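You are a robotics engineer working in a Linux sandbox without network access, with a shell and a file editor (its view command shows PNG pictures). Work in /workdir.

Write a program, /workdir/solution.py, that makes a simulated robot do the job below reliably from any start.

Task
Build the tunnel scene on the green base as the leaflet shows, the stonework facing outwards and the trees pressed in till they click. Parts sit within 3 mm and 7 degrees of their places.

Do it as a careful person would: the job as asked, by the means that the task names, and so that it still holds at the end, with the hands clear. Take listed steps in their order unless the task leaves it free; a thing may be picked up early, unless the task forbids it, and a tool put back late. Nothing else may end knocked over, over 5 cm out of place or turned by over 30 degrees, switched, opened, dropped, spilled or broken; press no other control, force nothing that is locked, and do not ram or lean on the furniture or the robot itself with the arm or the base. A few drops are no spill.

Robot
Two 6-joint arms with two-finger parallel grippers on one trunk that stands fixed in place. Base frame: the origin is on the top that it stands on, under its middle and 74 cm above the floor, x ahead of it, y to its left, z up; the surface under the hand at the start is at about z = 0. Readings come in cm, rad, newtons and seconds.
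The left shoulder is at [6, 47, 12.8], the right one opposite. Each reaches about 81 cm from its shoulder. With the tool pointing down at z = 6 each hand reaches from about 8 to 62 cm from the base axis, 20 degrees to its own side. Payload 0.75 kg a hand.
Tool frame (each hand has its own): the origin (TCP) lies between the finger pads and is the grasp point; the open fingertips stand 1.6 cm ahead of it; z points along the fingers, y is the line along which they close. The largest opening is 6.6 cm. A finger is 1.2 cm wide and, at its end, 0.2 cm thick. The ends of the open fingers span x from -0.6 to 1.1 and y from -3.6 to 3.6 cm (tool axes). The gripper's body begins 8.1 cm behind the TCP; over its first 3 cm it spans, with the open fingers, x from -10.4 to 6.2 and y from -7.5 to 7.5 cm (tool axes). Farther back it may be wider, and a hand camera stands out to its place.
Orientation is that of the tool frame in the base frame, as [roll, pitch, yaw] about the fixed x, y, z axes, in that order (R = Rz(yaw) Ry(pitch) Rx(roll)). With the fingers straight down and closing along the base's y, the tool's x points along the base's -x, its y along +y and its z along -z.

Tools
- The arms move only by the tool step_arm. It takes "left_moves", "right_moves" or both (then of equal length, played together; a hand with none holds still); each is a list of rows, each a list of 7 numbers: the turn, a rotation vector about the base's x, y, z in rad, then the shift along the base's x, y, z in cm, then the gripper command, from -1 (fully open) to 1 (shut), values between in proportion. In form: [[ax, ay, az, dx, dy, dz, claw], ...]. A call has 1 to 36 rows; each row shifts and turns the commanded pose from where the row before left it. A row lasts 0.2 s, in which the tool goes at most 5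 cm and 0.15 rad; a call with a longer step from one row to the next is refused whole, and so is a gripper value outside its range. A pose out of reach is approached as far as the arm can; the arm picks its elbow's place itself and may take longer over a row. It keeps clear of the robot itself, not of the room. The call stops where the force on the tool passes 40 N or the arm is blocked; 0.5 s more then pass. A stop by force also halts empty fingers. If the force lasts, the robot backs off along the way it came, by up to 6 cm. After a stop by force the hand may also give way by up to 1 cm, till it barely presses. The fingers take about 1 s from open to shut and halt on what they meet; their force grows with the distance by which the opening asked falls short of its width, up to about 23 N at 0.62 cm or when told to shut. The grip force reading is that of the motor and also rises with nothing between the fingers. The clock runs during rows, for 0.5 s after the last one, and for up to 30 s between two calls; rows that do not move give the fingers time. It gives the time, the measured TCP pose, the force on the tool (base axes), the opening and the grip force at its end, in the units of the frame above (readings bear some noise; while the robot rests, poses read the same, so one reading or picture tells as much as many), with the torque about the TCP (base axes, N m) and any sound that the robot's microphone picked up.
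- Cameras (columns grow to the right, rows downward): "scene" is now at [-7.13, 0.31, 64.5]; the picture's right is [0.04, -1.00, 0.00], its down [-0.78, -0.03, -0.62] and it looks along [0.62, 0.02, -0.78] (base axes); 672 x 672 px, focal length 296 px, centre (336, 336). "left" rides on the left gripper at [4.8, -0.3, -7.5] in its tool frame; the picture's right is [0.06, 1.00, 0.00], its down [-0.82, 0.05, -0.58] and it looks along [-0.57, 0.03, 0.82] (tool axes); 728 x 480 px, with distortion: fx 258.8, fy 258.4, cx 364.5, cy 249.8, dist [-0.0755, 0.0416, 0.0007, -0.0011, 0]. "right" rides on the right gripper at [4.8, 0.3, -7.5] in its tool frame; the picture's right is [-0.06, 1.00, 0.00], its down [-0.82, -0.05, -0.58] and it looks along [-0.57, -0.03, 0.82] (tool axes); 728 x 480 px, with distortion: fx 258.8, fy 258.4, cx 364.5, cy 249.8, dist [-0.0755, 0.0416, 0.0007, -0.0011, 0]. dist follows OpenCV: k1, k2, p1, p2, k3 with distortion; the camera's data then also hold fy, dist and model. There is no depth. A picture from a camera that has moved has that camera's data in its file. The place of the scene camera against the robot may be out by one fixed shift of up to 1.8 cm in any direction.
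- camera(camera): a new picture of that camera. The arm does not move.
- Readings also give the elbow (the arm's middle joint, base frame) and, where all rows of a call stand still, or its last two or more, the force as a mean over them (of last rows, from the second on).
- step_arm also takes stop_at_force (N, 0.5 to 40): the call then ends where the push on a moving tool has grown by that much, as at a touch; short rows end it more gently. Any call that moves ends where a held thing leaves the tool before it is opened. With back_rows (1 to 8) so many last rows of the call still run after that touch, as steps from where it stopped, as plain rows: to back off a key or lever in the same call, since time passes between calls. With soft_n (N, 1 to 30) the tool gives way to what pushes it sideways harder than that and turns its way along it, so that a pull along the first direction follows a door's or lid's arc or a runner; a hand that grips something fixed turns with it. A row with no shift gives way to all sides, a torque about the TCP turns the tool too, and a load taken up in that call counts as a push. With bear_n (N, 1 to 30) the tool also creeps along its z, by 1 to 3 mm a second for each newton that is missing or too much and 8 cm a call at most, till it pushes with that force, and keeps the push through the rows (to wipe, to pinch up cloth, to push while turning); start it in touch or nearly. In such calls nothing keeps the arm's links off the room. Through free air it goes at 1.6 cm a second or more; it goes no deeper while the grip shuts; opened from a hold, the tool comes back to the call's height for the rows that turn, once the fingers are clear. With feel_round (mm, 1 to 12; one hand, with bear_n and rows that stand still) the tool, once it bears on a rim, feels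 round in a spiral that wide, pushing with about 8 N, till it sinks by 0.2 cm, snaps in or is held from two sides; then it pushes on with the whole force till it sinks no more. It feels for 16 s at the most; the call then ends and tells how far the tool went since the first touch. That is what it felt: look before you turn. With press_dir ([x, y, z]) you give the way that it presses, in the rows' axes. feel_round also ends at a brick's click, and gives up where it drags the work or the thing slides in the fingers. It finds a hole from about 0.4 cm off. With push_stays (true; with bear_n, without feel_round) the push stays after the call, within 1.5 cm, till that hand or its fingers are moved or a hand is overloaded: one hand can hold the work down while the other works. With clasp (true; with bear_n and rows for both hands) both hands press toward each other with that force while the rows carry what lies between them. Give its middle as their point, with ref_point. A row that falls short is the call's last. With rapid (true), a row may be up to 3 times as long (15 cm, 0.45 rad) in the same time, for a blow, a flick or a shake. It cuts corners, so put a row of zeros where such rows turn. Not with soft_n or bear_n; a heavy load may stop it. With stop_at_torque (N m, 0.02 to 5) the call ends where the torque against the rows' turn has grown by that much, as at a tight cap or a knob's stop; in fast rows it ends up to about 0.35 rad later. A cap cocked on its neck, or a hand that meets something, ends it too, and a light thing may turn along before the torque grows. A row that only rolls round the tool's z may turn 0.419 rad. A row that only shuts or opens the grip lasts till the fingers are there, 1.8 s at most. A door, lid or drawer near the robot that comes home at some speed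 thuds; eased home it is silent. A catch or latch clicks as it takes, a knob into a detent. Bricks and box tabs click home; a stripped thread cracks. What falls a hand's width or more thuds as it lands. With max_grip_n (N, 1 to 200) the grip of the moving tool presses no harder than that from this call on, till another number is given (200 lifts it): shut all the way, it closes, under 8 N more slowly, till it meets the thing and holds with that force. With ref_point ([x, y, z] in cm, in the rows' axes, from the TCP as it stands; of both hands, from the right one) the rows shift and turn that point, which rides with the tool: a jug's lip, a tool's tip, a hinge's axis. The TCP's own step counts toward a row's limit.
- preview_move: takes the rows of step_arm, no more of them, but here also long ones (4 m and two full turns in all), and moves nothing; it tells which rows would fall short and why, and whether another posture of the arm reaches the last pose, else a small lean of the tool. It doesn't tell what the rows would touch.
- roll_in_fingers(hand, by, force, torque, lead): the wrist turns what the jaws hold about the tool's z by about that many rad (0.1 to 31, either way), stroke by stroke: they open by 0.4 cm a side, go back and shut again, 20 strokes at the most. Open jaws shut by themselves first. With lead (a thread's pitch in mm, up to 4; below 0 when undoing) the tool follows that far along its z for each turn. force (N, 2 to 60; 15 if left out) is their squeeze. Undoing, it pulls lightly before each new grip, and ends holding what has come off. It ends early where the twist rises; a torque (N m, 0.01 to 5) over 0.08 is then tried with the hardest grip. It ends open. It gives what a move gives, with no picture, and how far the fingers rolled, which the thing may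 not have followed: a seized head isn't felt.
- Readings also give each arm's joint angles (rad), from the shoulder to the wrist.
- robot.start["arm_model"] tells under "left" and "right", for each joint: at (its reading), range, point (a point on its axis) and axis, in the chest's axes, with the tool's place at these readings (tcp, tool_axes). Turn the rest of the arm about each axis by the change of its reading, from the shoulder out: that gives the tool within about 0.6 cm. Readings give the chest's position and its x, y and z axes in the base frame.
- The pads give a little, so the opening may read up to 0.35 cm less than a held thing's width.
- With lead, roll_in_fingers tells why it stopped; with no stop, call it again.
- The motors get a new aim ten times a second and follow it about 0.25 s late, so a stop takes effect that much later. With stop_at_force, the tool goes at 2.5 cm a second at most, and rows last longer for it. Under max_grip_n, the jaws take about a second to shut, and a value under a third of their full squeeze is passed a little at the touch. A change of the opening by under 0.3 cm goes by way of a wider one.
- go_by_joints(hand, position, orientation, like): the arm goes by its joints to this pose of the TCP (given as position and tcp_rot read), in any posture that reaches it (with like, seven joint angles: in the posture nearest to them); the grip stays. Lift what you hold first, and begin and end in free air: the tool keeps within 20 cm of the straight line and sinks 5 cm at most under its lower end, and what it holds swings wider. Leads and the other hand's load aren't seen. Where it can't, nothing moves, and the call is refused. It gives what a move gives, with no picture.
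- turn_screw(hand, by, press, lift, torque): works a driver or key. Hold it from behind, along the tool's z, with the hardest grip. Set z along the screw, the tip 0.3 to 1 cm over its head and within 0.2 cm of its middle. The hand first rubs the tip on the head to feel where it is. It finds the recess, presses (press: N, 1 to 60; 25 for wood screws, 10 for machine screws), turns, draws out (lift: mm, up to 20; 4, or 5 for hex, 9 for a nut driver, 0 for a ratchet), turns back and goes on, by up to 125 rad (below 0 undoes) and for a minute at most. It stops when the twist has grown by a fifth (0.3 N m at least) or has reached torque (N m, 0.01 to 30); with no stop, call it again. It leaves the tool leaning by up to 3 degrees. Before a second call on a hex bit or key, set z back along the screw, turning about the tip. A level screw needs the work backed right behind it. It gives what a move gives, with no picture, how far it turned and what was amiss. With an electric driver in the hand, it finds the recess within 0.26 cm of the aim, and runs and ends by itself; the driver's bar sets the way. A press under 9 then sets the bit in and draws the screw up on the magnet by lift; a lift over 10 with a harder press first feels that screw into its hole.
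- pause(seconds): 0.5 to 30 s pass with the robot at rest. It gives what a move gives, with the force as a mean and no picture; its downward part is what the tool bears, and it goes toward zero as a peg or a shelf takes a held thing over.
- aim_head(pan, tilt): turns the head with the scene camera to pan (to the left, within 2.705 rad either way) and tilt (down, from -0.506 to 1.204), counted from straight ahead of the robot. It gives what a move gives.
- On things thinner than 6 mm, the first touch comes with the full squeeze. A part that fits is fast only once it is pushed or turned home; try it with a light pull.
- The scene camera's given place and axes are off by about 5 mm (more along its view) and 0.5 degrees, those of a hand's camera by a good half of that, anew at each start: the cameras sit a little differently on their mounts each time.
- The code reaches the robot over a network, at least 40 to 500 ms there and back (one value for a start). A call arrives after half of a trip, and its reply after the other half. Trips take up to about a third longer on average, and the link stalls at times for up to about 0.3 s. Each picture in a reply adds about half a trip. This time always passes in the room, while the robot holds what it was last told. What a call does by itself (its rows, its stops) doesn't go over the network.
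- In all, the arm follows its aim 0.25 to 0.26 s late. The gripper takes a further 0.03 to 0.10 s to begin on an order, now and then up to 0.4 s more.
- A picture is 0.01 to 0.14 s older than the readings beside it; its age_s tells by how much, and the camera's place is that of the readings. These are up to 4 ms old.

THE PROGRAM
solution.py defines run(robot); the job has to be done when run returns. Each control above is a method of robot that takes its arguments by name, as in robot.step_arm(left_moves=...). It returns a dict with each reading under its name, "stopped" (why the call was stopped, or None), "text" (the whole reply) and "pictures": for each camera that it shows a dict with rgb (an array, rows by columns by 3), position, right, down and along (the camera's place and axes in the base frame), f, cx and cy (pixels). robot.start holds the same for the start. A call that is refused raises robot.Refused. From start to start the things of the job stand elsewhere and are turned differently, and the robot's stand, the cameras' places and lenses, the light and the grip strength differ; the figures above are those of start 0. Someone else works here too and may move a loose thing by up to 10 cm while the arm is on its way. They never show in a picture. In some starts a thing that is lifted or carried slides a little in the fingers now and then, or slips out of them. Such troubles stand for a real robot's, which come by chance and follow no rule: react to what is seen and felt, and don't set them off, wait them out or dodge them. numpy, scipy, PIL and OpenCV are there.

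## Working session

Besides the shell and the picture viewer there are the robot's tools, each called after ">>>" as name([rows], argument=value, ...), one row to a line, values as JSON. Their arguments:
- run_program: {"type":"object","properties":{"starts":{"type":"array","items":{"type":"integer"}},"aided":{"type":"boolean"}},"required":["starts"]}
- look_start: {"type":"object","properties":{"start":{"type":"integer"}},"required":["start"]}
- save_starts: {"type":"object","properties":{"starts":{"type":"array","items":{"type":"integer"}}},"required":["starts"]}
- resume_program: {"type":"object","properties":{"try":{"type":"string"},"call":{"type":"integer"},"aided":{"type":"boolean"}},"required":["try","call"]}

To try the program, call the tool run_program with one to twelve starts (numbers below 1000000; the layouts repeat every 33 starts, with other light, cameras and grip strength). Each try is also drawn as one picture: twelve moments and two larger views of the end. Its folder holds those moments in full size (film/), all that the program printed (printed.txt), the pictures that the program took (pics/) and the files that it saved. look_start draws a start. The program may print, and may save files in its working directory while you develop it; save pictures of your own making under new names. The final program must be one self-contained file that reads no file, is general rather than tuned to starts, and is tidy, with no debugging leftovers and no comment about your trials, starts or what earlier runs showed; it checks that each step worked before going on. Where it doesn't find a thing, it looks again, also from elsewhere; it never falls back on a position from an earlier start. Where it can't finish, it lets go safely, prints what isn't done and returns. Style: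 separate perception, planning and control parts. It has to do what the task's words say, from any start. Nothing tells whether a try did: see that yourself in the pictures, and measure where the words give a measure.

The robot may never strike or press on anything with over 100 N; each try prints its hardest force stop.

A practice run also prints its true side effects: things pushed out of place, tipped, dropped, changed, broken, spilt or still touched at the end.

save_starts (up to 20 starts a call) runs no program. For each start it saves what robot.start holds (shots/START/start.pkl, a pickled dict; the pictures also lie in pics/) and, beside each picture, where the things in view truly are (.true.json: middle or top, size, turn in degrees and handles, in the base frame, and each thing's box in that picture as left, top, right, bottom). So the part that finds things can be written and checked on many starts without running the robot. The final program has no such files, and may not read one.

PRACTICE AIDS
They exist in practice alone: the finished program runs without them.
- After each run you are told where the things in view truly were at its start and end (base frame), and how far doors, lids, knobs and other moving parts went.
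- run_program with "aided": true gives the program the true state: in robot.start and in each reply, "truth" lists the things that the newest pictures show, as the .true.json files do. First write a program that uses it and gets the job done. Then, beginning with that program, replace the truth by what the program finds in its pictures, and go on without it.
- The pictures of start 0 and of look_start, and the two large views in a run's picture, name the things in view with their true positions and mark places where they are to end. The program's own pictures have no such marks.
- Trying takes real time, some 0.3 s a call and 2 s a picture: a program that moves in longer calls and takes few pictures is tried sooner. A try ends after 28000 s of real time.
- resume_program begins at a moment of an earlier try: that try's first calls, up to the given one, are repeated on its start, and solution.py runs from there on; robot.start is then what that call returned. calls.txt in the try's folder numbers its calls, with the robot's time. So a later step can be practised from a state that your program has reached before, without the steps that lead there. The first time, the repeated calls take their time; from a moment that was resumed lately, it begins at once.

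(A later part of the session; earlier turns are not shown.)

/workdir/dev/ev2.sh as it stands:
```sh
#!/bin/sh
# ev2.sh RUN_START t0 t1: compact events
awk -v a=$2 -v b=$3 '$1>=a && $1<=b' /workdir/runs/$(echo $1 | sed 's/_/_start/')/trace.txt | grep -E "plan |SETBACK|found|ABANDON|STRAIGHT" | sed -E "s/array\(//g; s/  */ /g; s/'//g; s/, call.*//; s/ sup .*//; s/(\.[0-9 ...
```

>>> run_program(starts=[264,266,270,271,277,279,281,283,286,290,293,296], aided=true)

```text
start 264: the program ran to its end; ended at 1311 s after 576 calls; force stops 0; side effects: tunnel tree on the floor; picture: runs/027_start264/film.png
truly, at the start (base frame, cm): scenic base middle [39.1, -0.5, 2.2], turned -90.0 degrees; double track middle [23.2, -0.5, 2.3], turned -90.0 degrees; painted portal middle [48.0, 24.0, 5.3], turned -90.0 degrees; painted left-hand wall middle [38.0, 28.0, 3.8], turned -90.0 degrees; painted right-hand wall middle [38.0, 20.0, 3.8], turned -90.0 degrees; grassy slope middle [31.5, -21.0, 4.6], turned -90.0 degrees; double track middle [23.2, -24.5, 2.3], turned -90.0 degrees; painted portal middle [43.0, 24.0, 5.3], turned -90.0 degrees; painted left-hand wall middle [33.0, 28.0, 3.8], turned -90.0 degrees; painted right-hand wall middle [33.0, 20.0, 3.8], turned -90.0 degrees; grassy slope middle [41.3, -39.9, 3.5], turned -8.0 degrees; hollow hill middle [40.8, -20.1, 5.9], turned -89.0 degrees; lineside hut middle [17.5, -19.5, 1.4], turned -29.0 degrees; model tree middle [17.4, 34.6, 3.5], turned -137.0 degrees; model tree middle [16.8, -8.2, 3.5], turned -97.0 degrees; model tree middle [17.6, 17.2, 3.5], turned -16.0 degrees
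truly, at the end (base frame, cm): scenic base middle [39.1, -0.5, 2.2], turned -90.0 degrees; double track middle [39.1, 6.9, 3.5], turned -90.0 degrees; painted portal middle [39.1, -3.9, 6.3], turned 0.0 degrees; painted left-hand wall middle [38.0, 28.0, 3.8], turned -90.0 degrees; painted right-hand wall middle [38.0, 20.0, 3.8], turned -90.0 degrees; grassy slope middle [25.8, -10.7, 5.1], turned 0.0 degrees; double track middle [39.1, -8.0, 3.5], turned -90.0 degrees; painted portal middle [39.1, 3.0, 6.3], turned -180.0 degrees; painted left-hand wall middle [33.0, 28.0, 3.8], turned -90.0 degrees; painted right-hand wall middle [31.6, 2.9, 4.8], turned 0.0 degrees; grassy slope middle [41.3, -39.9, 3.5], turned -8.0 degrees; hollow hill middle [8.7, 5.4, 4.8], turned 75.0 degrees; lineside hut middle [17.5, -19.5, 1.4], turned -29.0 degrees; model tree middle [17.4, 34.6, 3.5], turned -137.0 degrees; model tree middle [17.6, 17.2, 3.5], turned -16.0 degrees; red lead middle [32.1, 62.4, 0.2]
VERDICT ['right-hand wall 16.54 t0 y0', 'left-hand wall 26.58 t0 y90', 'right-hand wall 0.08 t0 y180'] 11
13 setbacks t 1309 cpu 118 mem 170 pics 167

start 266: the program ran to its end; ended at 1553 s after 705 calls; force stops 0; side effects: none; picture: runs/027_start266/film.png
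truly, at the start (base frame, cm): scenic base middle [29.1, 4.5, 2.2], turned -90.0 degrees; double track middle [13.2, 4.5, 2.3], turned -90.0 degrees; painted portal middle [38.0, 29.0, 5.3], turned -90.0 degrees; painted left-hand wall middle [28.0, 33.0, 3.8], turned -90.0 degrees; painted right-hand wall middle [28.0, 25.0, 3.8], turned -90.0 degrees; grassy slope middle [21.5, -16.0, 4.6], turned -90.0 degrees; double track middle [13.2, -19.5, 2.3], turned -90.0 degrees; painted portal middle [33.0, 29.0, 5.3], turned -90.0 degrees; painted left-hand wall middle [23.0, 33.0, 3.8], turned -90.0 degrees; painted right-hand wall middle [23.0, 25.0, 3.8], turned -90.0 degrees; grassy slope middle [25.3, -33.8, 3.5], turned -76.0 degrees; hollow hill middle [31.7, -23.2, 5.9], turned 173.0 degrees; lineside hut middle [4.4, -16.6, 1.4], turned -92.0 degrees; model tree middle [46.7, 31.7, 3.5], turned 110.0 degrees; model tree middle [29.2, 42.0, 3.5], turned 88.0 degrees; model tree middle [4.0, 27.6, 3.5], turned -95.0 degrees
truly, at the end (base frame, cm): scenic base middle [29.1, 4.5, 2.2], turned -90.0 degrees; double track middle [29.1, 11.9, 3.5], turned 90.0 degrees; painted portal middle [29.1, 1.1, 6.3], turned 0.0 degrees; painted left-hand wall middle [28.0, 33.0, 3.8], turned -90.0 degrees; painted right-hand wall middle [28.0, 25.0, 3.8], turned -90.0 degrees; grassy slope middle [21.6, -16.0, 4.6], turned -91.0 degrees; double track middle [29.1, -2.9, 3.5], turned 90.0 degrees; painted portal middle [43.4, -1.8, 2.8], turned 90.0 degrees; painted left-hand wall middle [23.0, 33.0, 3.8], turned -90.0 degrees; painted right-hand wall middle [23.0, 25.0, 3.8], turned -90.0 degrees; grassy slope middle [25.3, -33.8, 3.5], turned -76.0 degrees; hollow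 hill middle [31.7, -23.2, 5.9], turned 173.0 degrees; lineside hut middle [4.4, -16.6, 1.4], turned -92.0 degrees; model tree middle [46.7, 31.7, 3.5], turned 110.0 degrees; model tree middle [29.2, 42.0, 3.5], turned 88.0 degrees; model tree middle [4.0, 27.6, 3.5], turned -95.0 degrees
VERDICT ['portal 6.80 t0 y180', 'right-hand wall 25.45 t0 y89', 'left-hand wall 26.58 t0 y90'] 12
12 setbacks t 1553 cpu 200 mem 177 pics 241

start 270: the program ran to its end; ended at 1017 s after 460 calls; force stops 0; side effects: none; picture: runs/027_start270/film.png
truly, at the start (base frame, cm): scenic base middle [34.1, 4.5, 2.2], turned -90.0 degrees; double track middle [18.2, 4.5, 2.3], turned -90.0 degrees; painted portal middle [43.0, 29.0, 5.3], turned -90.0 degrees; painted left-hand wall middle [33.0, 33.0, 3.8], turned -90.0 degrees; painted right-hand wall middle [33.0, 25.0, 3.8], turned -90.0 degrees; grassy slope middle [26.5, -16.0, 4.6], turned -90.0 degrees; double track middle [18.2, -19.5, 2.3], turned -90.0 degrees; painted portal middle [38.0, 29.0, 5.3], turned -90.0 degrees; painted left-hand wall middle [28.0, 33.0, 3.8], turned -90.0 degrees; painted right-hand wall middle [28.0, 25.0, 3.8], turned -90.0 degrees; grassy slope middle [48.8, -25.1, 3.7], turned -23.0 degrees; hollow hill middle [39.0, -16.5, 5.9], turned -90.0 degrees; lineside hut middle [33.4, -28.0, 2.5], turned -21.0 degrees; model tree middle [12.4, 8.4, 3.5], turned 86.0 degrees; model tree middle [14.3, 19.5, 1.5], turned 41.0 degrees; model tree middle [9.1, 20.7, 3.5], turned -46.0 degrees
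truly, at the end (base frame, cm): scenic base middle [34.1, 4.5, 2.2], turned -90.0 degrees; double track middle [34.1, 12.0, 3.5], turned -90.0 degrees; painted portal middle [34.1, 1.1, 6.3], turned 0.0 degrees; painted left-hand wall middle [33.0, 33.0, 3.8], turned -90.0 degrees; painted right-hand wall middle [33.0, 25.0, 3.8], turned -90.0 degrees; grassy slope middle [26.5, -16.0, 4.6], turned -90.0 degrees; double track middle [34.1, -3.0, 3.5], turned -90.0 degrees; painted portal middle [34.1, 7.9, 6.3], turned -180.0 degrees; painted left-hand wall middle [28.0, 33.0, 3.8], turned -90.0 degrees; painted right-hand wall middle [41.7, 1.1, 4.8], turned 0.0 degrees; grassy slope middle [48.8, -25.1, 3.7], turned -23.0 degrees; hollow hill middle [39.0, -16.5, 5.9], turned -90.0 degrees; lineside hut middle [33.4, -28.0, 2.5], turned -21.0 degrees; model tree middle [12.4, 8.4, 3.5], turned 86.0 degrees; model tree middle [14.3, 19.5, 1.5], turned 40.0 degrees; model tree middle [9.1, 20.7, 3.5], turned -46.0 degrees
VERDICT ['left-hand wall 26.58 t0 y90', 'right-hand wall 16.63 t0 y180', 'left-hand wall 31.95 t0 y89'] 10
4 setbacks t 1015 cpu 97 mem 160 pics 129

start 271: the program ran to its end; ended at 1134 s after 530 calls; force stops 0; side effects: none; picture: runs/027_start271/film.png
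truly, at the start (base frame, cm): scenic base middle [34.1, 4.5, 2.2], turned -90.0 degrees; double track middle [18.2, 4.5, 2.3], turned -90.0 degrees; painted portal middle [43.0, 29.0, 5.3], turned -90.0 degrees; painted left-hand wall middle [33.0, 33.0, 3.8], turned -90.0 degrees; painted right-hand wall middle [33.0, 25.0, 3.8], turned -90.0 degrees; grassy slope middle [40.2, -22.5, 4.6], turned -128.0 degrees; double track middle [18.2, -19.5, 2.3], turned -90.0 degrees; painted portal middle [38.0, 29.0, 5.3], turned -90.0 degrees; painted left-hand wall middle [28.0, 33.0, 3.8], turned -90.0 degrees; painted right-hand wall middle [28.0, 25.0, 3.8], turned -90.0 degrees; grassy slope middle [29.8, -27.1, 4.6], turned 149.0 degrees; hollow hill middle [9.5, -19.0, 4.8], turned -167.0 degrees; lineside hut middle [17.5, -30.5, 1.4], turned 58.0 degrees; model tree middle [16.9, 38.3, 3.5], turned 37.0 degrees; model tree middle [11.0, 1.0, 3.5], turned -22.0 degrees; model tree middle [9.0, 23.1, 3.5], turned 55.0 degrees
truly, at the end (base frame, cm): scenic base middle [34.1, 4.5, 2.2], turned -90.0 degrees; double track middle [34.1, 11.9, 3.5], turned -90.0 degrees; painted portal middle [34.1, 1.1, 6.3], turned 0.0 degrees; painted left-hand wall middle [33.0, 33.0, 3.8], turned -90.0 degrees; painted right-hand wall middle [33.0, 25.0, 3.8], turned -90.0 degrees; grassy slope middle [40.2, -22.5, 4.6], turned -128.0 degrees; double track middle [34.1, -2.9, 3.5], turned -90.0 degrees; painted portal middle [34.1, 7.9, 6.3], turned 180.0 degrees; painted left-hand wall middle [28.0, 33.0, 3.8], turned -90.0 degrees; painted right-hand wall middle [41.7, 1.1, 4.8], turned 0.0 degrees; grassy slope middle [29.8, -27.1, 4.6], turned 149.0 degrees; hollow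 hill middle [9.5, -19.0, 4.8], turned -167.0 degrees; lineside hut middle [17.5, -30.5, 1.4], turned 58.0 degrees; model tree middle [16.9, 38.3, 3.5], turned 37.0 degrees; model tree middle [11.0, 1.0, 3.5], turned -22.0 degrees; model tree middle [9.0, 23.1, 3.5], turned 55.0 degrees
VERDICT ['left-hand wall 26.58 t0 y90', 'right-hand wall 16.63 t0 y180', 'left-hand wall 31.95 t0 y89'] 10
7 setbacks t 1133 cpu 134 mem 168 pics 170

start 277: the program ran to its end; ended at 2031 s after 1051 calls; force stops 0; side effects: none; picture: runs/027_start277/film.png
truly, at the start (base frame, cm): scenic base middle [29.1, 4.5, 2.2], turned -90.0 degrees; double track middle [13.2, 4.5, 2.3], turned -90.0 degrees; painted portal middle [38.0, 29.0, 5.3], turned -90.0 degrees; painted left-hand wall middle [28.0, 33.0, 3.8], turned -90.0 degrees; painted right-hand wall middle [28.0, 25.0, 3.8], turned -90.0 degrees; grassy slope middle [24.3, -32.9, 3.5], turned 6.0 degrees; double track middle [13.2, -19.5, 2.3], turned -90.0 degrees; painted portal middle [33.0, 29.0, 5.3], turned -90.0 degrees; painted left-hand wall middle [23.0, 33.0, 3.8], turned -90.0 degrees; painted right-hand wall middle [23.0, 25.0, 3.8], turned -90.0 degrees; grassy slope middle [43.6, -25.9, 3.7], turned -169.0 degrees; hollow hill middle [22.0, -19.5, 5.9], turned -149.0 degrees; lineside hut middle [37.2, -33.8, 1.4], turned -151.0 degrees; model tree middle [23.3, 39.4, 3.5], turned 100.0 degrees; model tree middle [2.4, 30.8, 1.3], turned -158.0 degrees; model tree middle [18.2, 40.6, 3.5], turned -7.0 degrees
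truly, at the end (base frame, cm): scenic base middle [29.1, 4.5, 2.2], turned -90.0 degrees; double track middle [14.9, 5.0, 2.3], turned -92.0 degrees; painted portal middle [38.0, 29.0, 5.3], turned -90.0 degrees; painted left-hand wall middle [28.0, 33.0, 3.8], turned -90.0 degrees; painted right-hand wall middle [28.0, 25.0, 3.8], turned -90.0 degrees; grassy slope middle [24.3, -32.9, 3.5], turned 6.0 degrees; double track middle [13.2, -19.5, 2.3], turned -90.0 degrees; painted portal middle [33.0, 29.0, 5.3], turned -90.0 degrees; painted left-hand wall middle [23.0, 33.0, 3.8], turned -90.0 degrees; painted right-hand wall middle [13.1, 16.1, 1.4], turned -16.0 degrees; grassy slope middle [43.7, -25.9, 3.7], turned -171.0 degrees; hollow hill middle [22.0, -19.5, 5.9], turned -149.0 degrees; lineside hut middle [37.2, -33.8, 1.4], turned -151.0 degrees; model tree middle [23.3, 39.4, 3.5], turned 100.0 degrees; model tree middle [2.4, 30.8, 1.3], turned -158.0 degrees; model tree middle [18.2, 40.6, 3.5], turned -7.0 degrees
VERDICT ['track 15.86 t0 y2', 'track 16.32 t0 y2', 'portal 28.19 t0 y89'] 15
3 setbacks t 2030 cpu 193 mem 161 pics 307

start 279: the program ran to its end; ended at 2489 s after 1327 calls; force stops 0; side effects: none; picture: runs/027_start279/film.png
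truly, at the start (base frame, cm): scenic base middle [34.1, -0.5, 2.2], turned -90.0 degrees; double track middle [18.2, -0.5, 2.3], turned -90.0 degrees; painted portal middle [43.0, 24.0, 5.3], turned -90.0 degrees; painted left-hand wall middle [33.0, 28.0, 3.8], turned -90.0 degrees; painted right-hand wall middle [33.0, 20.0, 3.8], turned -90.0 degrees; grassy slope middle [29.2, -21.4, 4.6], turned -90.0 degrees; double track middle [18.2, -24.5, 2.3], turned -90.0 degrees; painted portal middle [38.0, 24.0, 5.3], turned -90.0 degrees; painted left-hand wall middle [28.0, 28.0, 3.8], turned -90.0 degrees; painted right-hand wall middle [28.0, 20.0, 3.8], turned -90.0 degrees; grassy slope middle [8.0, -24.0, 3.5], turned -63.0 degrees; hollow hill middle [54.6, -29.9, 2.9], turned -166.0 degrees; lineside hut middle [35.6, -31.4, 2.5], turned -135.0 degrees; model tree middle [20.0, 11.9, 2.4], turned 131.0 degrees; model tree middle [12.9, 35.2, 3.5], turned 57.0 degrees; model tree middle [12.2, 20.9, 3.5], turned 157.0 degrees
truly, at the end (base frame, cm): scenic base middle [34.1, -0.5, 2.2], turned -90.0 degrees; double track middle [22.6, 1.4, 3.5], turned -90.0 degrees; painted portal middle [43.0, 24.0, 5.3], turned -90.0 degrees; painted left-hand wall middle [33.0, 28.0, 3.8], turned -90.0 degrees; painted right-hand wall middle [33.0, 20.0, 3.8], turned -90.0 degrees; grassy slope middle [4.4, -6.7, 2.9], turned 126.0 degrees; double track middle [34.1, 7.0, 3.5], turned 90.0 degrees; painted portal middle [38.0, 24.0, 5.3], turned -90.0 degrees; painted left-hand wall middle [28.0, 28.0, 3.8], turned -90.0 degrees; painted right-hand wall middle [28.0, 20.0, 3.8], turned -90.0 degrees; grassy slope middle [8.0, -24.0, 3.5], turned -63.0 degrees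; hollow hill middle [54.6, -29.9, 2.9], turned -166.0 degrees; lineside hut middle [35.6, -31.4, 2.5], turned -135.0 degrees; model tree middle [18.0, -8.4, 2.4], turned -120.0 degrees; model tree middle [12.9, 35.2, 3.5], turned 57.0 degrees; model tree middle [12.2, 20.9, 3.5], turned 157.0 degrees
VERDICT ['track 14.82 t45 y0', 'portal 28.19 t0 y89', 'portal 21.48 t0 y90'] 14
7 setbacks t 2489 cpu 264 mem 162 pics 357

start 281: the program ran to its end; ended at 1206 s after 552 calls; force stops 0; side effects: none; picture: runs/027_start281/film.png
truly, at the start (base frame, cm): scenic base middle [39.1, -0.5, 2.2], turned -90.0 degrees; double track middle [23.2, -0.5, 2.3], turned -90.0 degrees; painted portal middle [48.0, 24.0, 5.3], turned -90.0 degrees; painted left-hand wall middle [38.0, 28.0, 3.8], turned -90.0 degrees; painted right-hand wall middle [38.0, 20.0, 3.8], turned -90.0 degrees; grassy slope middle [15.4, -30.0, 3.5], turned 6.0 degrees; double track middle [23.2, -24.5, 2.3], turned -90.0 degrees; painted portal middle [43.0, 24.0, 5.3], turned -90.0 degrees; painted left-hand wall middle [33.0, 28.0, 3.8], turned -90.0 degrees; painted right-hand wall middle [33.0, 20.0, 3.8], turned -90.0 degrees; grassy slope middle [14.2, -15.2, 3.5], turned -103.0 degrees; hollow hill middle [47.2, -28.8, 5.9], turned 154.0 degrees; lineside hut middle [38.8, -33.3, 2.5], turned -36.0 degrees; model tree middle [23.1, 36.8, 3.5], turned -85.0 degrees; model tree middle [13.3, 12.2, 3.5], turned 27.0 degrees; model tree middle [19.2, 31.6, 3.5], turned -3.0 degrees
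truly, at the end (base frame, cm): scenic base middle [39.1, -0.5, 2.2], turned -90.0 degrees; double track middle [39.1, 7.0, 3.5], turned 90.0 degrees; painted portal middle [39.1, -3.9, 6.3], turned 0.0 degrees; painted left-hand wall middle [38.0, 28.0, 3.8], turned -90.0 degrees; painted right-hand wall middle [38.0, 20.0, 3.8], turned -90.0 degrees; grassy slope middle [15.4, -30.0, 3.5], turned 6.0 degrees; double track middle [39.1, -8.0, 3.5], turned 90.0 degrees; painted portal middle [39.1, 2.9, 6.3], turned -180.0 degrees; painted left-hand wall middle [33.0, 28.0, 3.8], turned -90.0 degrees; painted right-hand wall middle [31.6, 2.9, 4.8], turned 0.0 degrees; grassy slope middle [14.2, -15.2, 3.5], turned -103.0 degrees; hollow hill middle [47.2, -28.8, 5.9], turned 154.0 degrees; lineside hut middle [38.8, -33.3, 2.5], turned -36.0 degrees; model tree middle [23.1, 36.8, 3.5], turned -85.0 degrees; model tree middle [13.3, 12.2, 3.5], turned 27.0 degrees; model tree middle [19.2, 31.6, 3.5], turned -3.0 degrees
VERDICT ['right-hand wall 16.54 t0 y0', 'left-hand wall 26.58 t0 y90', 'right-hand wall 0.08 t0 y180'] 11
9 setbacks t 1204 cpu 108 mem 164 pics 154

start 283: the program ran to its end; ended at 1813 s after 803 calls; force stops 0; side effects: none; picture: runs/027_start283/film.png
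truly, at the start (base frame, cm): scenic base middle [39.1, -0.5, 2.2], turned -90.0 degrees; double track middle [23.2, -0.5, 2.3], turned -90.0 degrees; painted portal middle [48.0, 24.0, 5.3], turned -90.0 degrees; painted left-hand wall middle [38.0, 28.0, 3.8], turned -90.0 degrees; painted right-hand wall middle [38.0, 20.0, 3.8], turned -90.0 degrees; grassy slope middle [26.4, -38.1, 3.5], turned -99.0 degrees; double track middle [23.2, -24.5, 2.3], turned -90.0 degrees; painted portal middle [43.0, 24.0, 5.3], turned -90.0 degrees; painted left-hand wall middle [33.0, 28.0, 3.8], turned -90.0 degrees; painted right-hand wall middle [33.0, 20.0, 3.8], turned -90.0 degrees; grassy slope middle [36.6, -30.6, 4.6], turned 134.0 degrees; hollow hill middle [44.0, -21.5, 5.9], turned -90.0 degrees; lineside hut middle [53.9, -30.5, 1.2], turned -56.0 degrees; model tree middle [33.4, 36.2, 3.5], turned -53.0 degrees; model tree middle [25.0, 29.5, 5.0], turned -140.0 degrees; model tree middle [22.4, 15.3, 2.4], turned -111.0 degrees
truly, at the end (base frame, cm): scenic base middle [39.1, -0.5, 2.2], turned -90.0 degrees; double track middle [39.1, 6.9, 3.5], turned 90.0 degrees; painted portal middle [39.1, -3.9, 6.3], turned 0.0 degrees; painted left-hand wall middle [38.0, 28.0, 3.8], turned -90.0 degrees; painted right-hand wall middle [38.0, 20.0, 3.8], turned -90.0 degrees; grassy slope middle [26.4, -38.1, 3.5], turned -99.0 degrees; double track middle [39.1, -8.0, 3.5], turned 90.0 degrees; painted portal middle [39.1, 2.9, 6.3], turned 180.0 degrees; painted left-hand wall middle [33.0, 28.0, 3.8], turned -90.0 degrees; painted right-hand wall middle [33.0, 20.0, 3.8], turned -90.0 degrees; grassy slope middle [36.6, -30.6, 4.6], turned 134.0 degrees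; hollow hill middle [44.0, -21.5, 5.9], turned -90.0 degrees; lineside hut middle [53.9, -30.5, 1.2], turned -56.0 degrees; model tree middle [33.4, 36.2, 3.5], turned -53.0 degrees; model tree middle [25.0, 29.5, 5.0], turned -140.0 degrees; model tree middle [22.5, 15.3, 2.4], turned -111.0 degrees
VERDICT ['right-hand wall 25.45 t0 y89', 'left-hand wall 26.58 t0 y90', 'right-hand wall 17.19 t0 y90'] 11
12 setbacks t 1812 cpu 194 mem 177 pics 253

start 286: the program ran to its end; ended at 887 s after 425 calls; force stops 0; side effects: none; picture: runs/027_start286/film.png
truly, at the start (base frame, cm): scenic base middle [29.1, 4.5, 2.2], turned -90.0 degrees; double track middle [13.2, 4.5, 2.3], turned -90.0 degrees; painted portal middle [38.0, 29.0, 5.3], turned -90.0 degrees; painted left-hand wall middle [28.0, 33.0, 3.8], turned -90.0 degrees; painted right-hand wall middle [28.0, 25.0, 3.8], turned -90.0 degrees; grassy slope middle [30.2, -15.2, 4.6], turned 167.0 degrees; double track middle [13.2, -19.5, 2.3], turned -90.0 degrees; painted portal middle [33.0, 29.0, 5.3], turned -90.0 degrees; painted left-hand wall middle [23.0, 33.0, 3.8], turned -90.0 degrees; painted right-hand wall middle [23.0, 25.0, 3.8], turned -90.0 degrees; grassy slope middle [27.8, -26.6, 4.6], turned -8.0 degrees; hollow hill middle [3.8, -17.8, 4.8], turned -123.0 degrees; lineside hut middle [21.0, -22.5, 2.5], turned -21.0 degrees; model tree middle [6.6, 28.0, 3.5], turned -10.0 degrees; model tree middle [17.9, 38.8, 3.5], turned -165.0 degrees; model tree middle [18.4, 44.2, 3.5], turned 91.0 degrees
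truly, at the end (base frame, cm): scenic base middle [29.1, 4.5, 2.2], turned -90.0 degrees; double track middle [29.1, 12.0, 3.5], turned -90.0 degrees; painted portal middle [29.1, 1.1, 6.3], turned 0.0 degrees; painted left-hand wall middle [28.0, 33.0, 3.8], turned -90.0 degrees; painted right-hand wall middle [28.0, 25.0, 3.8], turned -90.0 degrees; grassy slope middle [30.2, -15.2, 4.6], turned 167.0 degrees; double track middle [29.1, -2.9, 3.5], turned -90.0 degrees; painted portal middle [29.1, 7.9, 6.3], turned -180.0 degrees; painted left-hand wall middle [23.0, 33.0, 3.8], turned -90.0 degrees; painted right-hand wall middle [36.7, 1.1, 4.8], turned 0.0 degrees; grassy slope middle [27.8, -26.6, 4.6], turned -8.0 degrees; hollow hill middle [3.8, -17.8, 4.8], turned -123.0 degrees; lineside hut middle [21.0, -22.5, 2.5], turned -21.0 degrees; model tree middle [6.6, 28.0, 3.5], turned -10.0 degrees; model tree middle [17.9, 38.8, 3.5], turned -165.0 degrees; model tree middle [18.4, 44.2, 3.5], turned 91.0 degrees
VERDICT ['left-hand wall 26.58 t0 y90', 'right-hand wall 16.63 t0 y180', 'left-hand wall 31.95 t0 y89'] 11
4 setbacks t 886 cpu 87 mem 156 pics 117

start 290: the program ran to its end; ended at 1027 s after 442 calls; force stops 0; side effects: none; picture: runs/027_start290/film.png
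truly, at the start (base frame, cm): scenic base middle [39.3, 4.5, 2.2], turned -91.0 degrees; double track middle [23.4, 4.7, 2.3], turned -91.0 degrees; painted portal middle [48.5, 28.9, 5.3], turned -91.0 degrees; painted left-hand wall middle [38.5, 33.0, 3.8], turned -91.0 degrees; painted right-hand wall middle [38.4, 25.1, 3.8], turned -91.0 degrees; grassy slope middle [36.7, -20.7, 4.6], turned -114.0 degrees; double track middle [23.1, -19.3, 2.3], turned -91.0 degrees; painted portal middle [43.5, 29.0, 5.3], turned -91.0 degrees; painted left-hand wall middle [33.5, 33.1, 3.8], turned -91.0 degrees; painted right-hand wall middle [33.4, 25.1, 3.8], turned -91.0 degrees; grassy slope middle [36.2, -31.1, 4.0], turned -115.0 degrees; hollow hill middle [48.7, -33.6, 4.8], turned -104.0 degrees; lineside hut middle [46.6, -23.7, 2.5], turned 75.0 degrees; model tree middle [24.0, 15.0, 2.4], turned 108.0 degrees; model tree middle [15.0, 8.1, 3.5], turned -74.0 degrees; model tree middle [30.4, 39.3, 3.5], turned -27.0 degrees
truly, at the end (base frame, cm): scenic base middle [39.3, 4.5, 2.2], turned -91.0 degrees; double track middle [39.3, 11.9, 3.5], turned -91.0 degrees; painted portal middle [39.3, 1.1, 6.3], turned -1.0 degrees; painted left-hand wall middle [38.5, 33.0, 3.8], turned -91.0 degrees; grassy slope middle [36.7, -20.7, 4.6], turned -114.0 degrees; double track middle [39.2, -3.0, 3.5], turned -91.0 degrees; painted portal middle [39.3, 7.7, 6.3], turned 179.0 degrees; painted left-hand wall middle [33.5, 33.1, 3.8], turned -91.0 degrees; painted right-hand wall middle [33.4, 25.1, 3.8], turned -91.0 degrees; grassy slope middle [36.2, -31.1, 4.0], turned -115.0 degrees; hollow hill middle [48.7, -33.6, 4.8], turned -104.0 degrees; lineside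 hut middle [46.6, -23.7, 2.5], turned 75.0 degrees; model tree middle [24.0, 15.0, 2.4], turned 108.0 degrees; model tree middle [15.0, 8.1, 3.5], turned -74.0 degrees; model tree middle [30.4, 39.3, 3.5], turned -27.0 degrees; yellow lead middle [36.9, 65.7, 0.2]
VERDICT ['left-hand wall 26.63 t0 y90', 'right-hand wall 16.54 t0 y180', 'left-hand wall 31.94 t0 y89'] 10
7 setbacks t 1025 cpu 90 mem 157 pics 123

start 293: the program ran to its end; ended at 1906 s after 720 calls; force stops 0; side effects: none; picture: runs/027_start293/film.png
truly, at the start (base frame, cm): scenic base middle [29.1, -0.5, 2.2], turned -90.0 degrees; double track middle [13.2, -0.5, 2.3], turned -90.0 degrees; painted portal middle [38.0, 24.0, 5.3], turned -90.0 degrees; painted left-hand wall middle [28.0, 28.0, 3.8], turned -90.0 degrees; painted right-hand wall middle [28.0, 20.0, 3.8], turned -90.0 degrees; grassy slope middle [20.7, -38.8, 3.5], turned -155.0 degrees; double track middle [13.2, -24.5, 2.3], turned -90.0 degrees; painted portal middle [33.0, 24.0, 5.3], turned -90.0 degrees; painted left-hand wall middle [23.0, 28.0, 3.8], turned -90.0 degrees; painted right-hand wall middle [23.0, 20.0, 3.8], turned -90.0 degrees; grassy slope middle [20.8, -21.8, 4.6], turned -79.0 degrees; hollow hill middle [40.4, -36.2, 5.3], turned 173.0 degrees; lineside hut middle [30.9, -25.3, 2.5], turned 51.0 degrees; model tree middle [8.4, 18.1, 3.5], turned 53.0 degrees; model tree middle [17.9, 36.3, 1.3], turned -40.0 degrees; model tree middle [6.6, 9.3, 3.5], turned 159.0 degrees
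truly, at the end (base frame, cm): scenic base middle [29.1, -0.5, 2.2], turned -90.0 degrees; double track middle [29.1, -7.9, 3.5], turned 90.0 degrees; painted portal middle [29.1, -3.9, 6.3], turned 0.0 degrees; painted left-hand wall middle [28.0, 28.0, 3.8], turned -90.0 degrees; painted right-hand wall middle [28.0, 20.0, 3.8], turned -90.0 degrees; grassy slope middle [20.7, -38.8, 3.5], turned -155.0 degrees; double track middle [29.1, 6.9, 3.5], turned 90.0 degrees; painted portal middle [29.1, 3.0, 6.3], turned -180.0 degrees; painted left-hand wall middle [23.0, 28.0, 3.8], turned -90.0 degrees; painted right-hand wall middle [36.7, -3.9, 4.8], turned 0.0 degrees; grassy slope middle [20.8, -21.8, 4.6], turned -79.0 degrees; hollow hill middle [40.4, -36.2, 5.3], turned 173.0 degrees; lineside hut middle [30.9, -25.3, 2.5], turned 51.0 degrees; model tree middle [8.4, 18.1, 3.5], turned 53.0 degrees; model tree middle [17.9, 36.3, 1.3], turned -40.0 degrees; model tree middle [6.6, 9.3, 3.5], turned 159.0 degrees
VERDICT ['left-hand wall 26.58 t0 y90', 'right-hand wall 16.63 t0 y180', 'left-hand wall 31.95 t0 y89'] 10
9 setbacks t 1904 cpu 192 mem 174 pics 231

start 296: the program ran to its end; ended at 1215 s after 590 calls; force stops 0; side effects: none; picture: runs/027_start296/film.png
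truly, at the start (base frame, cm): scenic base middle [34.1, -0.5, 2.2], turned -90.0 degrees; double track middle [18.2, -0.5, 2.3], turned -90.0 degrees; painted portal middle [43.0, 24.0, 5.3], turned -90.0 degrees; painted left-hand wall middle [33.0, 28.0, 3.8], turned -90.0 degrees; painted right-hand wall middle [33.0, 20.0, 3.8], turned -90.0 degrees; grassy slope middle [10.5, -2.9, 3.5], turned 94.0 degrees; double track middle [18.2, -24.5, 2.3], turned -90.0 degrees; painted portal middle [38.0, 24.0, 5.3], turned -90.0 degrees; painted left-hand wall middle [28.0, 28.0, 3.8], turned -90.0 degrees; painted right-hand wall middle [28.0, 20.0, 3.8], turned -90.0 degrees; grassy slope middle [32.9, -28.8, 4.6], turned 79.0 degrees; hollow hill middle [42.3, -39.4, 4.8], turned 27.0 degrees; lineside hut middle [31.8, -19.0, 2.5], turned 116.0 degrees; model tree middle [12.5, 20.2, 3.5], turned -103.0 degrees; model tree middle [17.3, 12.8, 2.4], turned 63.0 degrees; model tree middle [12.0, 30.9, 3.5], turned 74.0 degrees
truly, at the end (base frame, cm): scenic base middle [34.1, -0.5, 2.2], turned -90.0 degrees; double track middle [34.1, -7.9, 3.5], turned 90.0 degrees; painted portal middle [34.1, -3.9, 6.3], turned 0.0 degrees; painted left-hand wall middle [33.0, 28.0, 3.8], turned -90.0 degrees; painted right-hand wall middle [33.0, 20.0, 3.8], turned -90.0 degrees; grassy slope middle [10.5, -2.9, 3.5], turned 94.0 degrees; double track middle [34.1, 6.9, 3.5], turned 90.0 degrees; painted portal middle [34.1, 3.1, 6.3], turned 180.0 degrees; painted left-hand wall middle [28.0, 28.0, 3.8], turned -90.0 degrees; painted right-hand wall middle [26.5, 2.9, 4.8], turned 0.0 degrees; grassy slope middle [32.9, -28.8, 4.6], turned 79.0 degrees; hollow hill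 middle [42.3, -39.4, 4.8], turned 27.0 degrees; lineside hut middle [31.8, -19.0, 2.5], turned 116.0 degrees; model tree middle [12.5, 20.2, 3.5], turned -103.0 degrees; model tree middle [17.5, 13.2, 2.4], turned 63.0 degrees; model tree middle [12.0, 30.9, 3.5], turned 74.0 degrees
VERDICT ['right-hand wall 16.63 t0 y0', 'left-hand wall 26.58 t0 y90', 'right-hand wall 0.02 t0 y180'] 11
12 setbacks t 1214 cpu 120 mem 162 pics 167
```

```bash
cd /workdir/dev; for s in 277 279; do echo == $s; ./ev2.sh 027_$s 0 4000 | head -22 | cut -c1-150; done; echo; ./ev2.sh 027_264 0 4000 | cut -c1-150; cat t56.py
```

```text
== 277
 70 found hill [24.0 -7.0 -1.4] [-0.0 -0.0 -58.7] agr 0.6
 70 found track [24.2 -16.0 -1.9] [-4.4 -1.2 0.2] agr 0.7
 91 found track [0.0 -15.9 -1.5] [-0.7 -0.1 0.0] agr 0.7
 108 found slope [30.1 14.4 -2.2] [-5.8 4.5 -79.5] agr 0.7
 108 found hut [38.3 8.1 -3.2] [0.0 -0.2 -61.5] agr 0.7
 119 found slope [37.4 -4.7 -2.4] [-0.1 -0. 95.5] agr 0.7
 133 found portal [-24.5 3.9 -1.0] [0.6 -0.1 0.1] agr 0.7
 133 found portal [-24.5 8.9 -1.0] [0.2 -0.3 0.1] agr 0.6
 133 found left-hand wall [-28.5 -1.2 -1.0] [-1.6 0.3 -0.0] agr 0.7
 146 found right-hand wall [-20.5 -6.1 -1.0] [1.0 -0.0 -0.8] agr 0.8
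 146 found right-hand wall [-20.5 -1.1 -1.0] [-0.0 -0.2 -0.5] agr 0.8
 156 found tree [-28.7 -27.6 -2.0] [62.3 82.6 90.1] agr 0.8
 166 found tree [-36.1 -10.9 -2.4] [-0.2 0.2 -64.0] agr 0.8
 166 found tree [-34.9 -5.8 -2.5] [0.0 -0.0 153.7 ] agr 0.8
 166 found left-hand wall [-28.5 -6.0 -1.0] [1.5 -0.1 0.7] agr 0.8
 166 plan track [-7.4 0. ] (left, 0, from, [0.0, -15.9 , -1.5], to, [-7.4, 0. , -0.2], tilt 7
 191 SETBACK INJECTED: the held thing left the tool 
 218 found track [-0.0 -16. -1.5] [0.2 -0.0 -0.1] agr 0.7
 218 plan track [-7.4 0. ] (left, 0, from, [-0.0, -16. , -1.5], to, [-7.4, -0.0, -0.2], tilt 7
 238 SETBACK INJECTED: the held thing left the tool 
 266 found track [-0.5 -14.2 -1.5] [-0.1 -0.4 178.1] agr 0.7
 266 plan track [-7.4 0. ] (left, 4, from, [-20.5 , -6.1 , -1.0], to, [-6.2 , -25.2, -3. ], tilt 45
== 279
 63 found hill [31.7 17.3 -0.3] [-42.5 -82.5 -42.8] agr 0.6
 77 found slope [23.5 -26.1 -2.6] [-0.0 0.0 27.5 ] agr 0.8
 77 found track [24.0 -15.8 -1.5] [0.0 -0.3 -0.1] agr 0.6
 96 found slope [20.9 -4.9 -1.4] [-0.0 -0.2 0.0] agr 0.8
 113 found portal [-24.5 8.8 -1.0] [-0.3 0.0 0.0] agr 0.6
 113 found portal [-24.5 3.9 -1.0] [0.3 0.0 -0.0] agr 0.7
 128 found track [-0.0 -15.9 -1.6 ] [-1.6 -0.0 0.0] agr 0.6
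 142 found tree [-10.6 -16.1 -0.9] [-98.2 45.4 99.9] agr 0.8
 142 found tree [-21.3 -21.9 -2.4] [1.4 0.2 -179.7] agr 0.8
 142 found right-hand wall [-20.2 -6.2 -0.9] [-1.7 -4.7 -2.1] agr 0.8
 156 found right-hand wall [-20.5 -1.1 -1.0] [0.0 -0.0 -0.5] agr 0.8
 156 found left-hand wall [-28.5 -1.1 -1.0] [0.1 0.1 0.4] agr 0.8
 156 found left-hand wall [-28.5 -6.0 -1.0] [1.9 0.1 0.9] agr 0.8
 172 found hut [30.9 1.5 -2.1] [0.3 -0.0 -45.1] agr 0.8
 185 found tree [-35.7 -21.2 -2.4] [0.3 0.2 69.3] agr 0.8
 185 plan track [-7.4 0. ] (left, 0, from, [-0.0, -15.9, -1.6 ], to, [-7.4, 0.0, -0.3 ], tilt 0
 202 SETBACK INJECTED: the held thing left the tool 
 228 found track [-0.2 -15.9 -1.5] [-0.2 0.5 -0.2] agr 0.6
 228 plan track [-7.4 0. ] (left, 0, from, [-0.2, -15.9, -1.5], to, [-7.4, 0.0, -0.2], tilt 0
 260 SETBACK INJECTED: the held thing left the tool 
 286 found track [-1.8 -11.1 -0.3] [-1.0 66.7 -167.1 ] agr 0.7
 286 plan track [-7.4 0. ] (right, 0, from, [24.0, -15.8, -1.5], to, [-7.4, -0.0, -0.2], tilt 15

 76 found hill [19.6 1.7 -1.4] [-0.1 -0.5 0.6 ] agr 0.5
 76 found slope [20.5 -7.5 -1.4] [-0.2 -0.8 -0.1] agr 0.7
 89 found hut [19.0 -21.5 -3.3] [-0.8 0.2 61.1 ] agr 0.7
 89 found track [24.0 -15.8 -1.5] [-0.0 -0.0 -0.0] agr 0.7
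 112 found tree [7.7 -22.2 -2.4] [-0.2 0.2 -140.8] agr 0.8
 112 found track [0.0 -15.8 -1.5] [0.3 -0.0 0.1] agr 0.7
 124 found portal [-24.5 3.9 -1.0] [0.6 -0.0 0.0] agr 0.7
 124 found portal [-24.5 8.9 -1.0] [0.6 -0.0 0.0] agr 0.7
 143 found slope [39.4 2.2 -2.4] [-0.2 -0.0 82.1] agr 0.7
 158 found right-hand wall [-20.4 -6.1 -1.0] [-0.9 -0.1 -0. ] agr 0.8
 158 found right-hand wall [-20.5 -1.1 -1.0] [-0.7 -0.2 -0.0] agr 0.8
 158 found left-hand wall [-28.5 -1.2 -1.0] [-2.7 0.4 -0.8] agr 0.8
 158 found left-hand wall [-28.5 -6.2 -1.0] [-2.2 0.6 -0.9] agr 0.8
 171 found tree [-35.1 -21.7 -2.3] [-0.3 0.7 -73.8] agr 0.8
 181 found tree [-17.6 -21.5 -2.5 ] [-0.3 -0.0 -176.7] agr 0.8
 181 plan track [-7.4 0. ] (left, 0, from, [0.0, -15.8, -1.5], to, [-7.4, 0.0, -0.3 ], tilt 0
 206 SETBACK INJECTED: the held thing left the tool 
 236 found track [-0.4 -16.0 -1.5] [-0.6 0.3 0.1 ] agr 0.6
 236 plan track [-7.4 0. ] (left, 0, from, [-0.4, -16.0, -1.5], to, [-7.4, 0.0, -0.3 ], tilt 0
 269 SETBACK INJECTED: the held thing left the tool 
 298 found track [-0.0 -16.1 -1.5] [0.9 -0.0 0.6] agr 0.6
 298 plan track [-7.4 0. ] (left, 0, from, [-0.0, -16.1 , -1.5], to, [-7.4, 0. , -0.2], tilt 0
 304 SETBACK the track has shifted 
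 311 plan track [-7.4 0. ] (left, 0, from, [-0.6, -16.1 , -1.5], to, [-7.4, 0. , -0.2], tilt 0
 337 SETBACK INJECTED: the held thing left the tool 
 365 found track [-2.2 -11.4 -0.1] [10.4 -5.1 56.2] agr 0.7
 365 plan track [-7.4 0. ] (left, 0, from, [-2.2, -11.4 , -0.1], to, [-7.4, 0. , -0.2], tilt 0
 389 SETBACK stopped in row 7 (left hand): the held thing left the tool; the commanded pose is now the measured one 
 418 found track [-2.9 -10.0 -0.0] [0.0 -0.2 -104.9] agr 0.7
 418 plan track [-7.4 0. ] (left, 0, from, [-2.9, -10.0, -0.0], to, [-7.4, -0.0, -0.2], tilt 15
 494 plan track [7.4 0. ] (right, 0, from, [24.0, -15.8, -1.5], to, [7.4, 0.0, -0.2], tilt 0
 524 SETBACK INJECTED: the held thing left the tool 
 554 found track [7.4 0.1 -0.6] [-1. -0.1 -0.1] agr 0.6
 554 plan track [7.4 0. ] (right, 0, from, [19.6, 1.7, -1.4], to, [0. , -26. , -2.5], tilt 0
 584 SETBACK INJECTED: the held thing left the tool 
 603 found hill [-5.5 -29.7 5.4] [-22.4 -176.6 13.8] agr 0.6
 704 plan track [7.4 0. ] (right, 0, from, [20.5, -7.5, -1.4], to, [15.5, -27. , -2.5], tilt 0
 734 SETBACK INJECTED: the held thing left the tool 
 750 found slope [12.9 -13.2 1.7] [-39.6 -83.8 41.0] agr 0.6
 750 plan track [7.4 0. ] None
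 750 SETBACK no way is found to bring a track to its seat 
 767 found track [7.4 -0.0 -0.3] [-1.8 -0.1 0.1] agr 0.6
 786 plan portal [3.4 0. ] (left, 0, from, [-24.5, 8.9, -1.0], to, [3.4 , 0.0, 0.0], tilt 30
 814 SETBACK INJECTED: the held thing left the tool 
 854 found portal [-1.0 0.0 0.3] [68.4 56.5 64.8 ] agr 0.6
 854 plan portal [3.4 0. ] (right, 6, from, [-1.0, 0.0, 0.3], to, [3.3, -0.0, 0.0], tilt 52
 892 SETBACK the portal has slipped in the fingers 
 892 plan portal [3.4 0. ] (right, 6, from, [-1.2, 0.0, 0.4], to, [3.3, -0.0, 0.0], tilt 53
 968 plan portal [3.4 0. ] (right, 4, from, [3.3, -0.0, -0.0], to, [3.3, 0. , 0.0], tilt 15
 1030 SETBACK the portal has met something on its way in 
 1034 plan portal [3.4 0. ] (right, 4, from, [3.4 , -0.0, -0.0], to, [3.4 , -0. , 0.0], tilt 8
 1095 plan portal [-3.4 0. ] (left, 0, from, [-24.5, 3.9, -1.0], to, [-3.4 , -0. , 0.0], tilt 7
 1124 SETBACK INJECTED: the held thing left the tool 
 1154 found portal [-24.5 3.9 -1.0] [0.6 0.0 -0.0] agr 0.7
 1154 plan portal [-3.4 0. ] (left, 0, from, [-24.5, 3.9, -1.0], to, [-3.4 , 0. , 0.0], tilt 7
 1235 plan right-hand wall [3.4 7.5] (left, 0, from, [-20.4, -6.1, -1.0], to, [-3.3, -7.5, 0.0], tilt 0
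"""t56.py run name t0 t1: truth track of things by name (changes only), relative to true base"""
from rp import *
R=Run(sys.argv[1]); last={}
for n,e in R.cam.items():
    if not float(sys.argv[3])<=e['t']<=float(sys.argv[4]): continue
    T=e['reply'].get('truth',[]); b=[t for t in T if 'base' in t['name']]
    if not b: continue
    W=inverse(flat_pose(*b[0]['centre'][:2],3.3,b[0]['yaw']*DEG))
    for t in T:
        if sys.argv[2] in t['name']:
            c=apply(W,t['centre']); key=tuple(np.round(c[:2]/6.8+.0)+np.sign(c[:2].round())); v=(*c.round(2),t['yaw'],t['tilt'])
            if key not in last or abs(np.subtract(v,last[key])*(1,1,1,.03,.05)).max()>.06: print('t%.0f'%e['t'],n,np.array(v)); last[key]=v
```

```bash
cd /workdir/dev && sed -n 1,32p ../src/a_geometry.py && grep -n "def cast" -A16 ../src/a_geometry.py | tail -20 && grep -n "def shifted" -A6 ../src/a_geometry.py && grep -n "wrap(" hooks.py | cut -c1-170
```

```text
"""Builds the short tunnel scene with two arms.

Units are cm and rad. A pose is a 4 x 4 matrix. The file has six parts: geometry, the kit as
the leaflet shows it, the robot's body, perception, planning, and control with the job itself.
"""
import os
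import re
from collections import Counter
from contextlib import contextmanager, suppress
from dataclasses import dataclass, replace
from functools import cache, partial
from itertools import cycle, islice, product, takewhile

os.environ.setdefault("OPENBLAS_NUM_THREADS", "1")

import cv2
import numpy as np
from scipy.spatial import ConvexHull
from scipy.spatial.transform import Rotation

cv2.setNumThreads(1)

# ======================================================================================
# Geometry
# ======================================================================================

X, Y, Z = np.eye(3)
DEG = np.pi / 180
ORIGIN = np.eye(4)
RANDOM = np.random.default_rng(0)


214-                reach[chosen], material[chosen] = enter.min(0), self.materials[enter.argmin(0)]
215-        hit = np.flatnonzero(np.isfinite(reach))
--
221:def cast(solids, eye, rays):
222-    """The multiple of each ray at which it first meets one of the (shape, pose) pairs, and the material there."""
223-    reach, material = np.full(len(rays), np.inf), np.full(len(rays), -1)
224-    for shape, T in solids:
225-        hit, found = shape.cast((eye - T[:3, 3]) @ T[:3, :3], rays @ T[:3, :3])
226-        material = np.where(hit < reach, found, material)
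227-        reach = np.minimum(hit, reach)
228-    return reach, material
229-
230-
231-def clearance(links, solids, enough, hopeless=-np.inf):
232-    """How far some (shape, stack of poses) pairs keep from the solids at each of their poses, up to `enough`.
233-
234-    A distance that is known to be below `hopeless` isn't worked out any further.
235-    """
236-    least = np.full(len(links[0][1]), float(enough))
237-
76:def shifted(T, shift):
77-    return pose(T[..., :3, 3] + shift, T[..., :3, :3])
78-
79-
80-def nudged(T, step):
81-    """T shifted by step[:3] and turned about its own origin by step[3:], both in outer axes."""
82-    return pose(T[..., :3, 3] + step[..., :3], turn(step[..., 3:]) @ T[..., :3, :3])
12:def wrap(owner, name, after=None, before=None):
39:    wrap(Link, "__init__", lambda r, s, robot: setattr(D, "link", s))
40:    wrap(World, "__init__", lambda r, s, *a: setattr(D, "world", s))
41:    wrap(Link, "picture", lambda p, *a: setattr(p, "n", D.n))
43:    wrap(Calibration, "observe", obs)
45:    wrap(Eyes, "place", placed)
49:    wrap(Eyes, "measure", measured)
50:    wrap(Eyes, "discover", None, lambda eyes, pictures, centre: (note("discover", pics=[p.n for p in pictures], centre=centre, world=snapshot()), say("discover", centr
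51:    wrap(None, "find_part", lambda s, kind, *a: s and say("   found", kind.name, s.pose[:3, 3], rotvec(s.pose[:3, :3]) * 57.3, st(s)))
52:    wrap(Eyes, "has_vanished", lambda r, eyes, part, p: r and say("VANISHED", part.kind.name, part.pose[:3, 3]))
56:    wrap(Planner, "next_carry", carried)
59:    wrap(Pilot, "trim", trimmed, lambda *a, **k: setattr(D, "c0", D.link.robot.calls))
60:    wrap(Pilot, "lower", lambda r, s, hand, a, b, **k: say("      lower", D.link.robot.calls - D.c0, gap(D.world.tool(hand), b)[:3], D.link.readings[hand + "_contact_f
61:    wrap(Arm, "follow", lambda r, s, path, pace, touching=False: note("follow", hand=s.hand, start=D.q0, goal=path[-1], end=s.q, touching=touching), lambda s, *a, **k:
62:    wrap(Arm, "set_grip", lambda r, s, o, **k: say("      grip", s.hand, round(o, 2), s.opening))
63:    wrap(Setback, "__init__", lambda r, s, *a: (say("SETBACK", *a, D.text[:300].replace("\n", " ") * ("hasn't got to" in a[0])), note("setback", text=a[0])))
64:    wrap(Pilot, "press", lambda r, s, hand, goal, point, force, radius=0: say("      " + ("wiggle" if radius else "press"), force, gap(D.world.tool(hand) @ pose(point)
67:    wrap(Job, "_advance", None, cap)
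68:    wrap(World, "lose", None, lambda s, part: say("LOSE", part.kind.name))
69:    wrap(Scout, "inspect", None, lambda s: say("inspect"))
70:    wrap(Scout, "examine", None, lambda s, part: say("EXAMINE", part.kind.name))
71:    wrap(Builder, "abandon", None, lambda s: say("ABANDON"))
72:    wrap(Builder, "straighten", None, lambda s, part, T: (say("STRAIGHTEN", part.kind.name, T[:3, 3], part.pose[:3, 2], "call", D.link.robot.calls), note("straighten",
```

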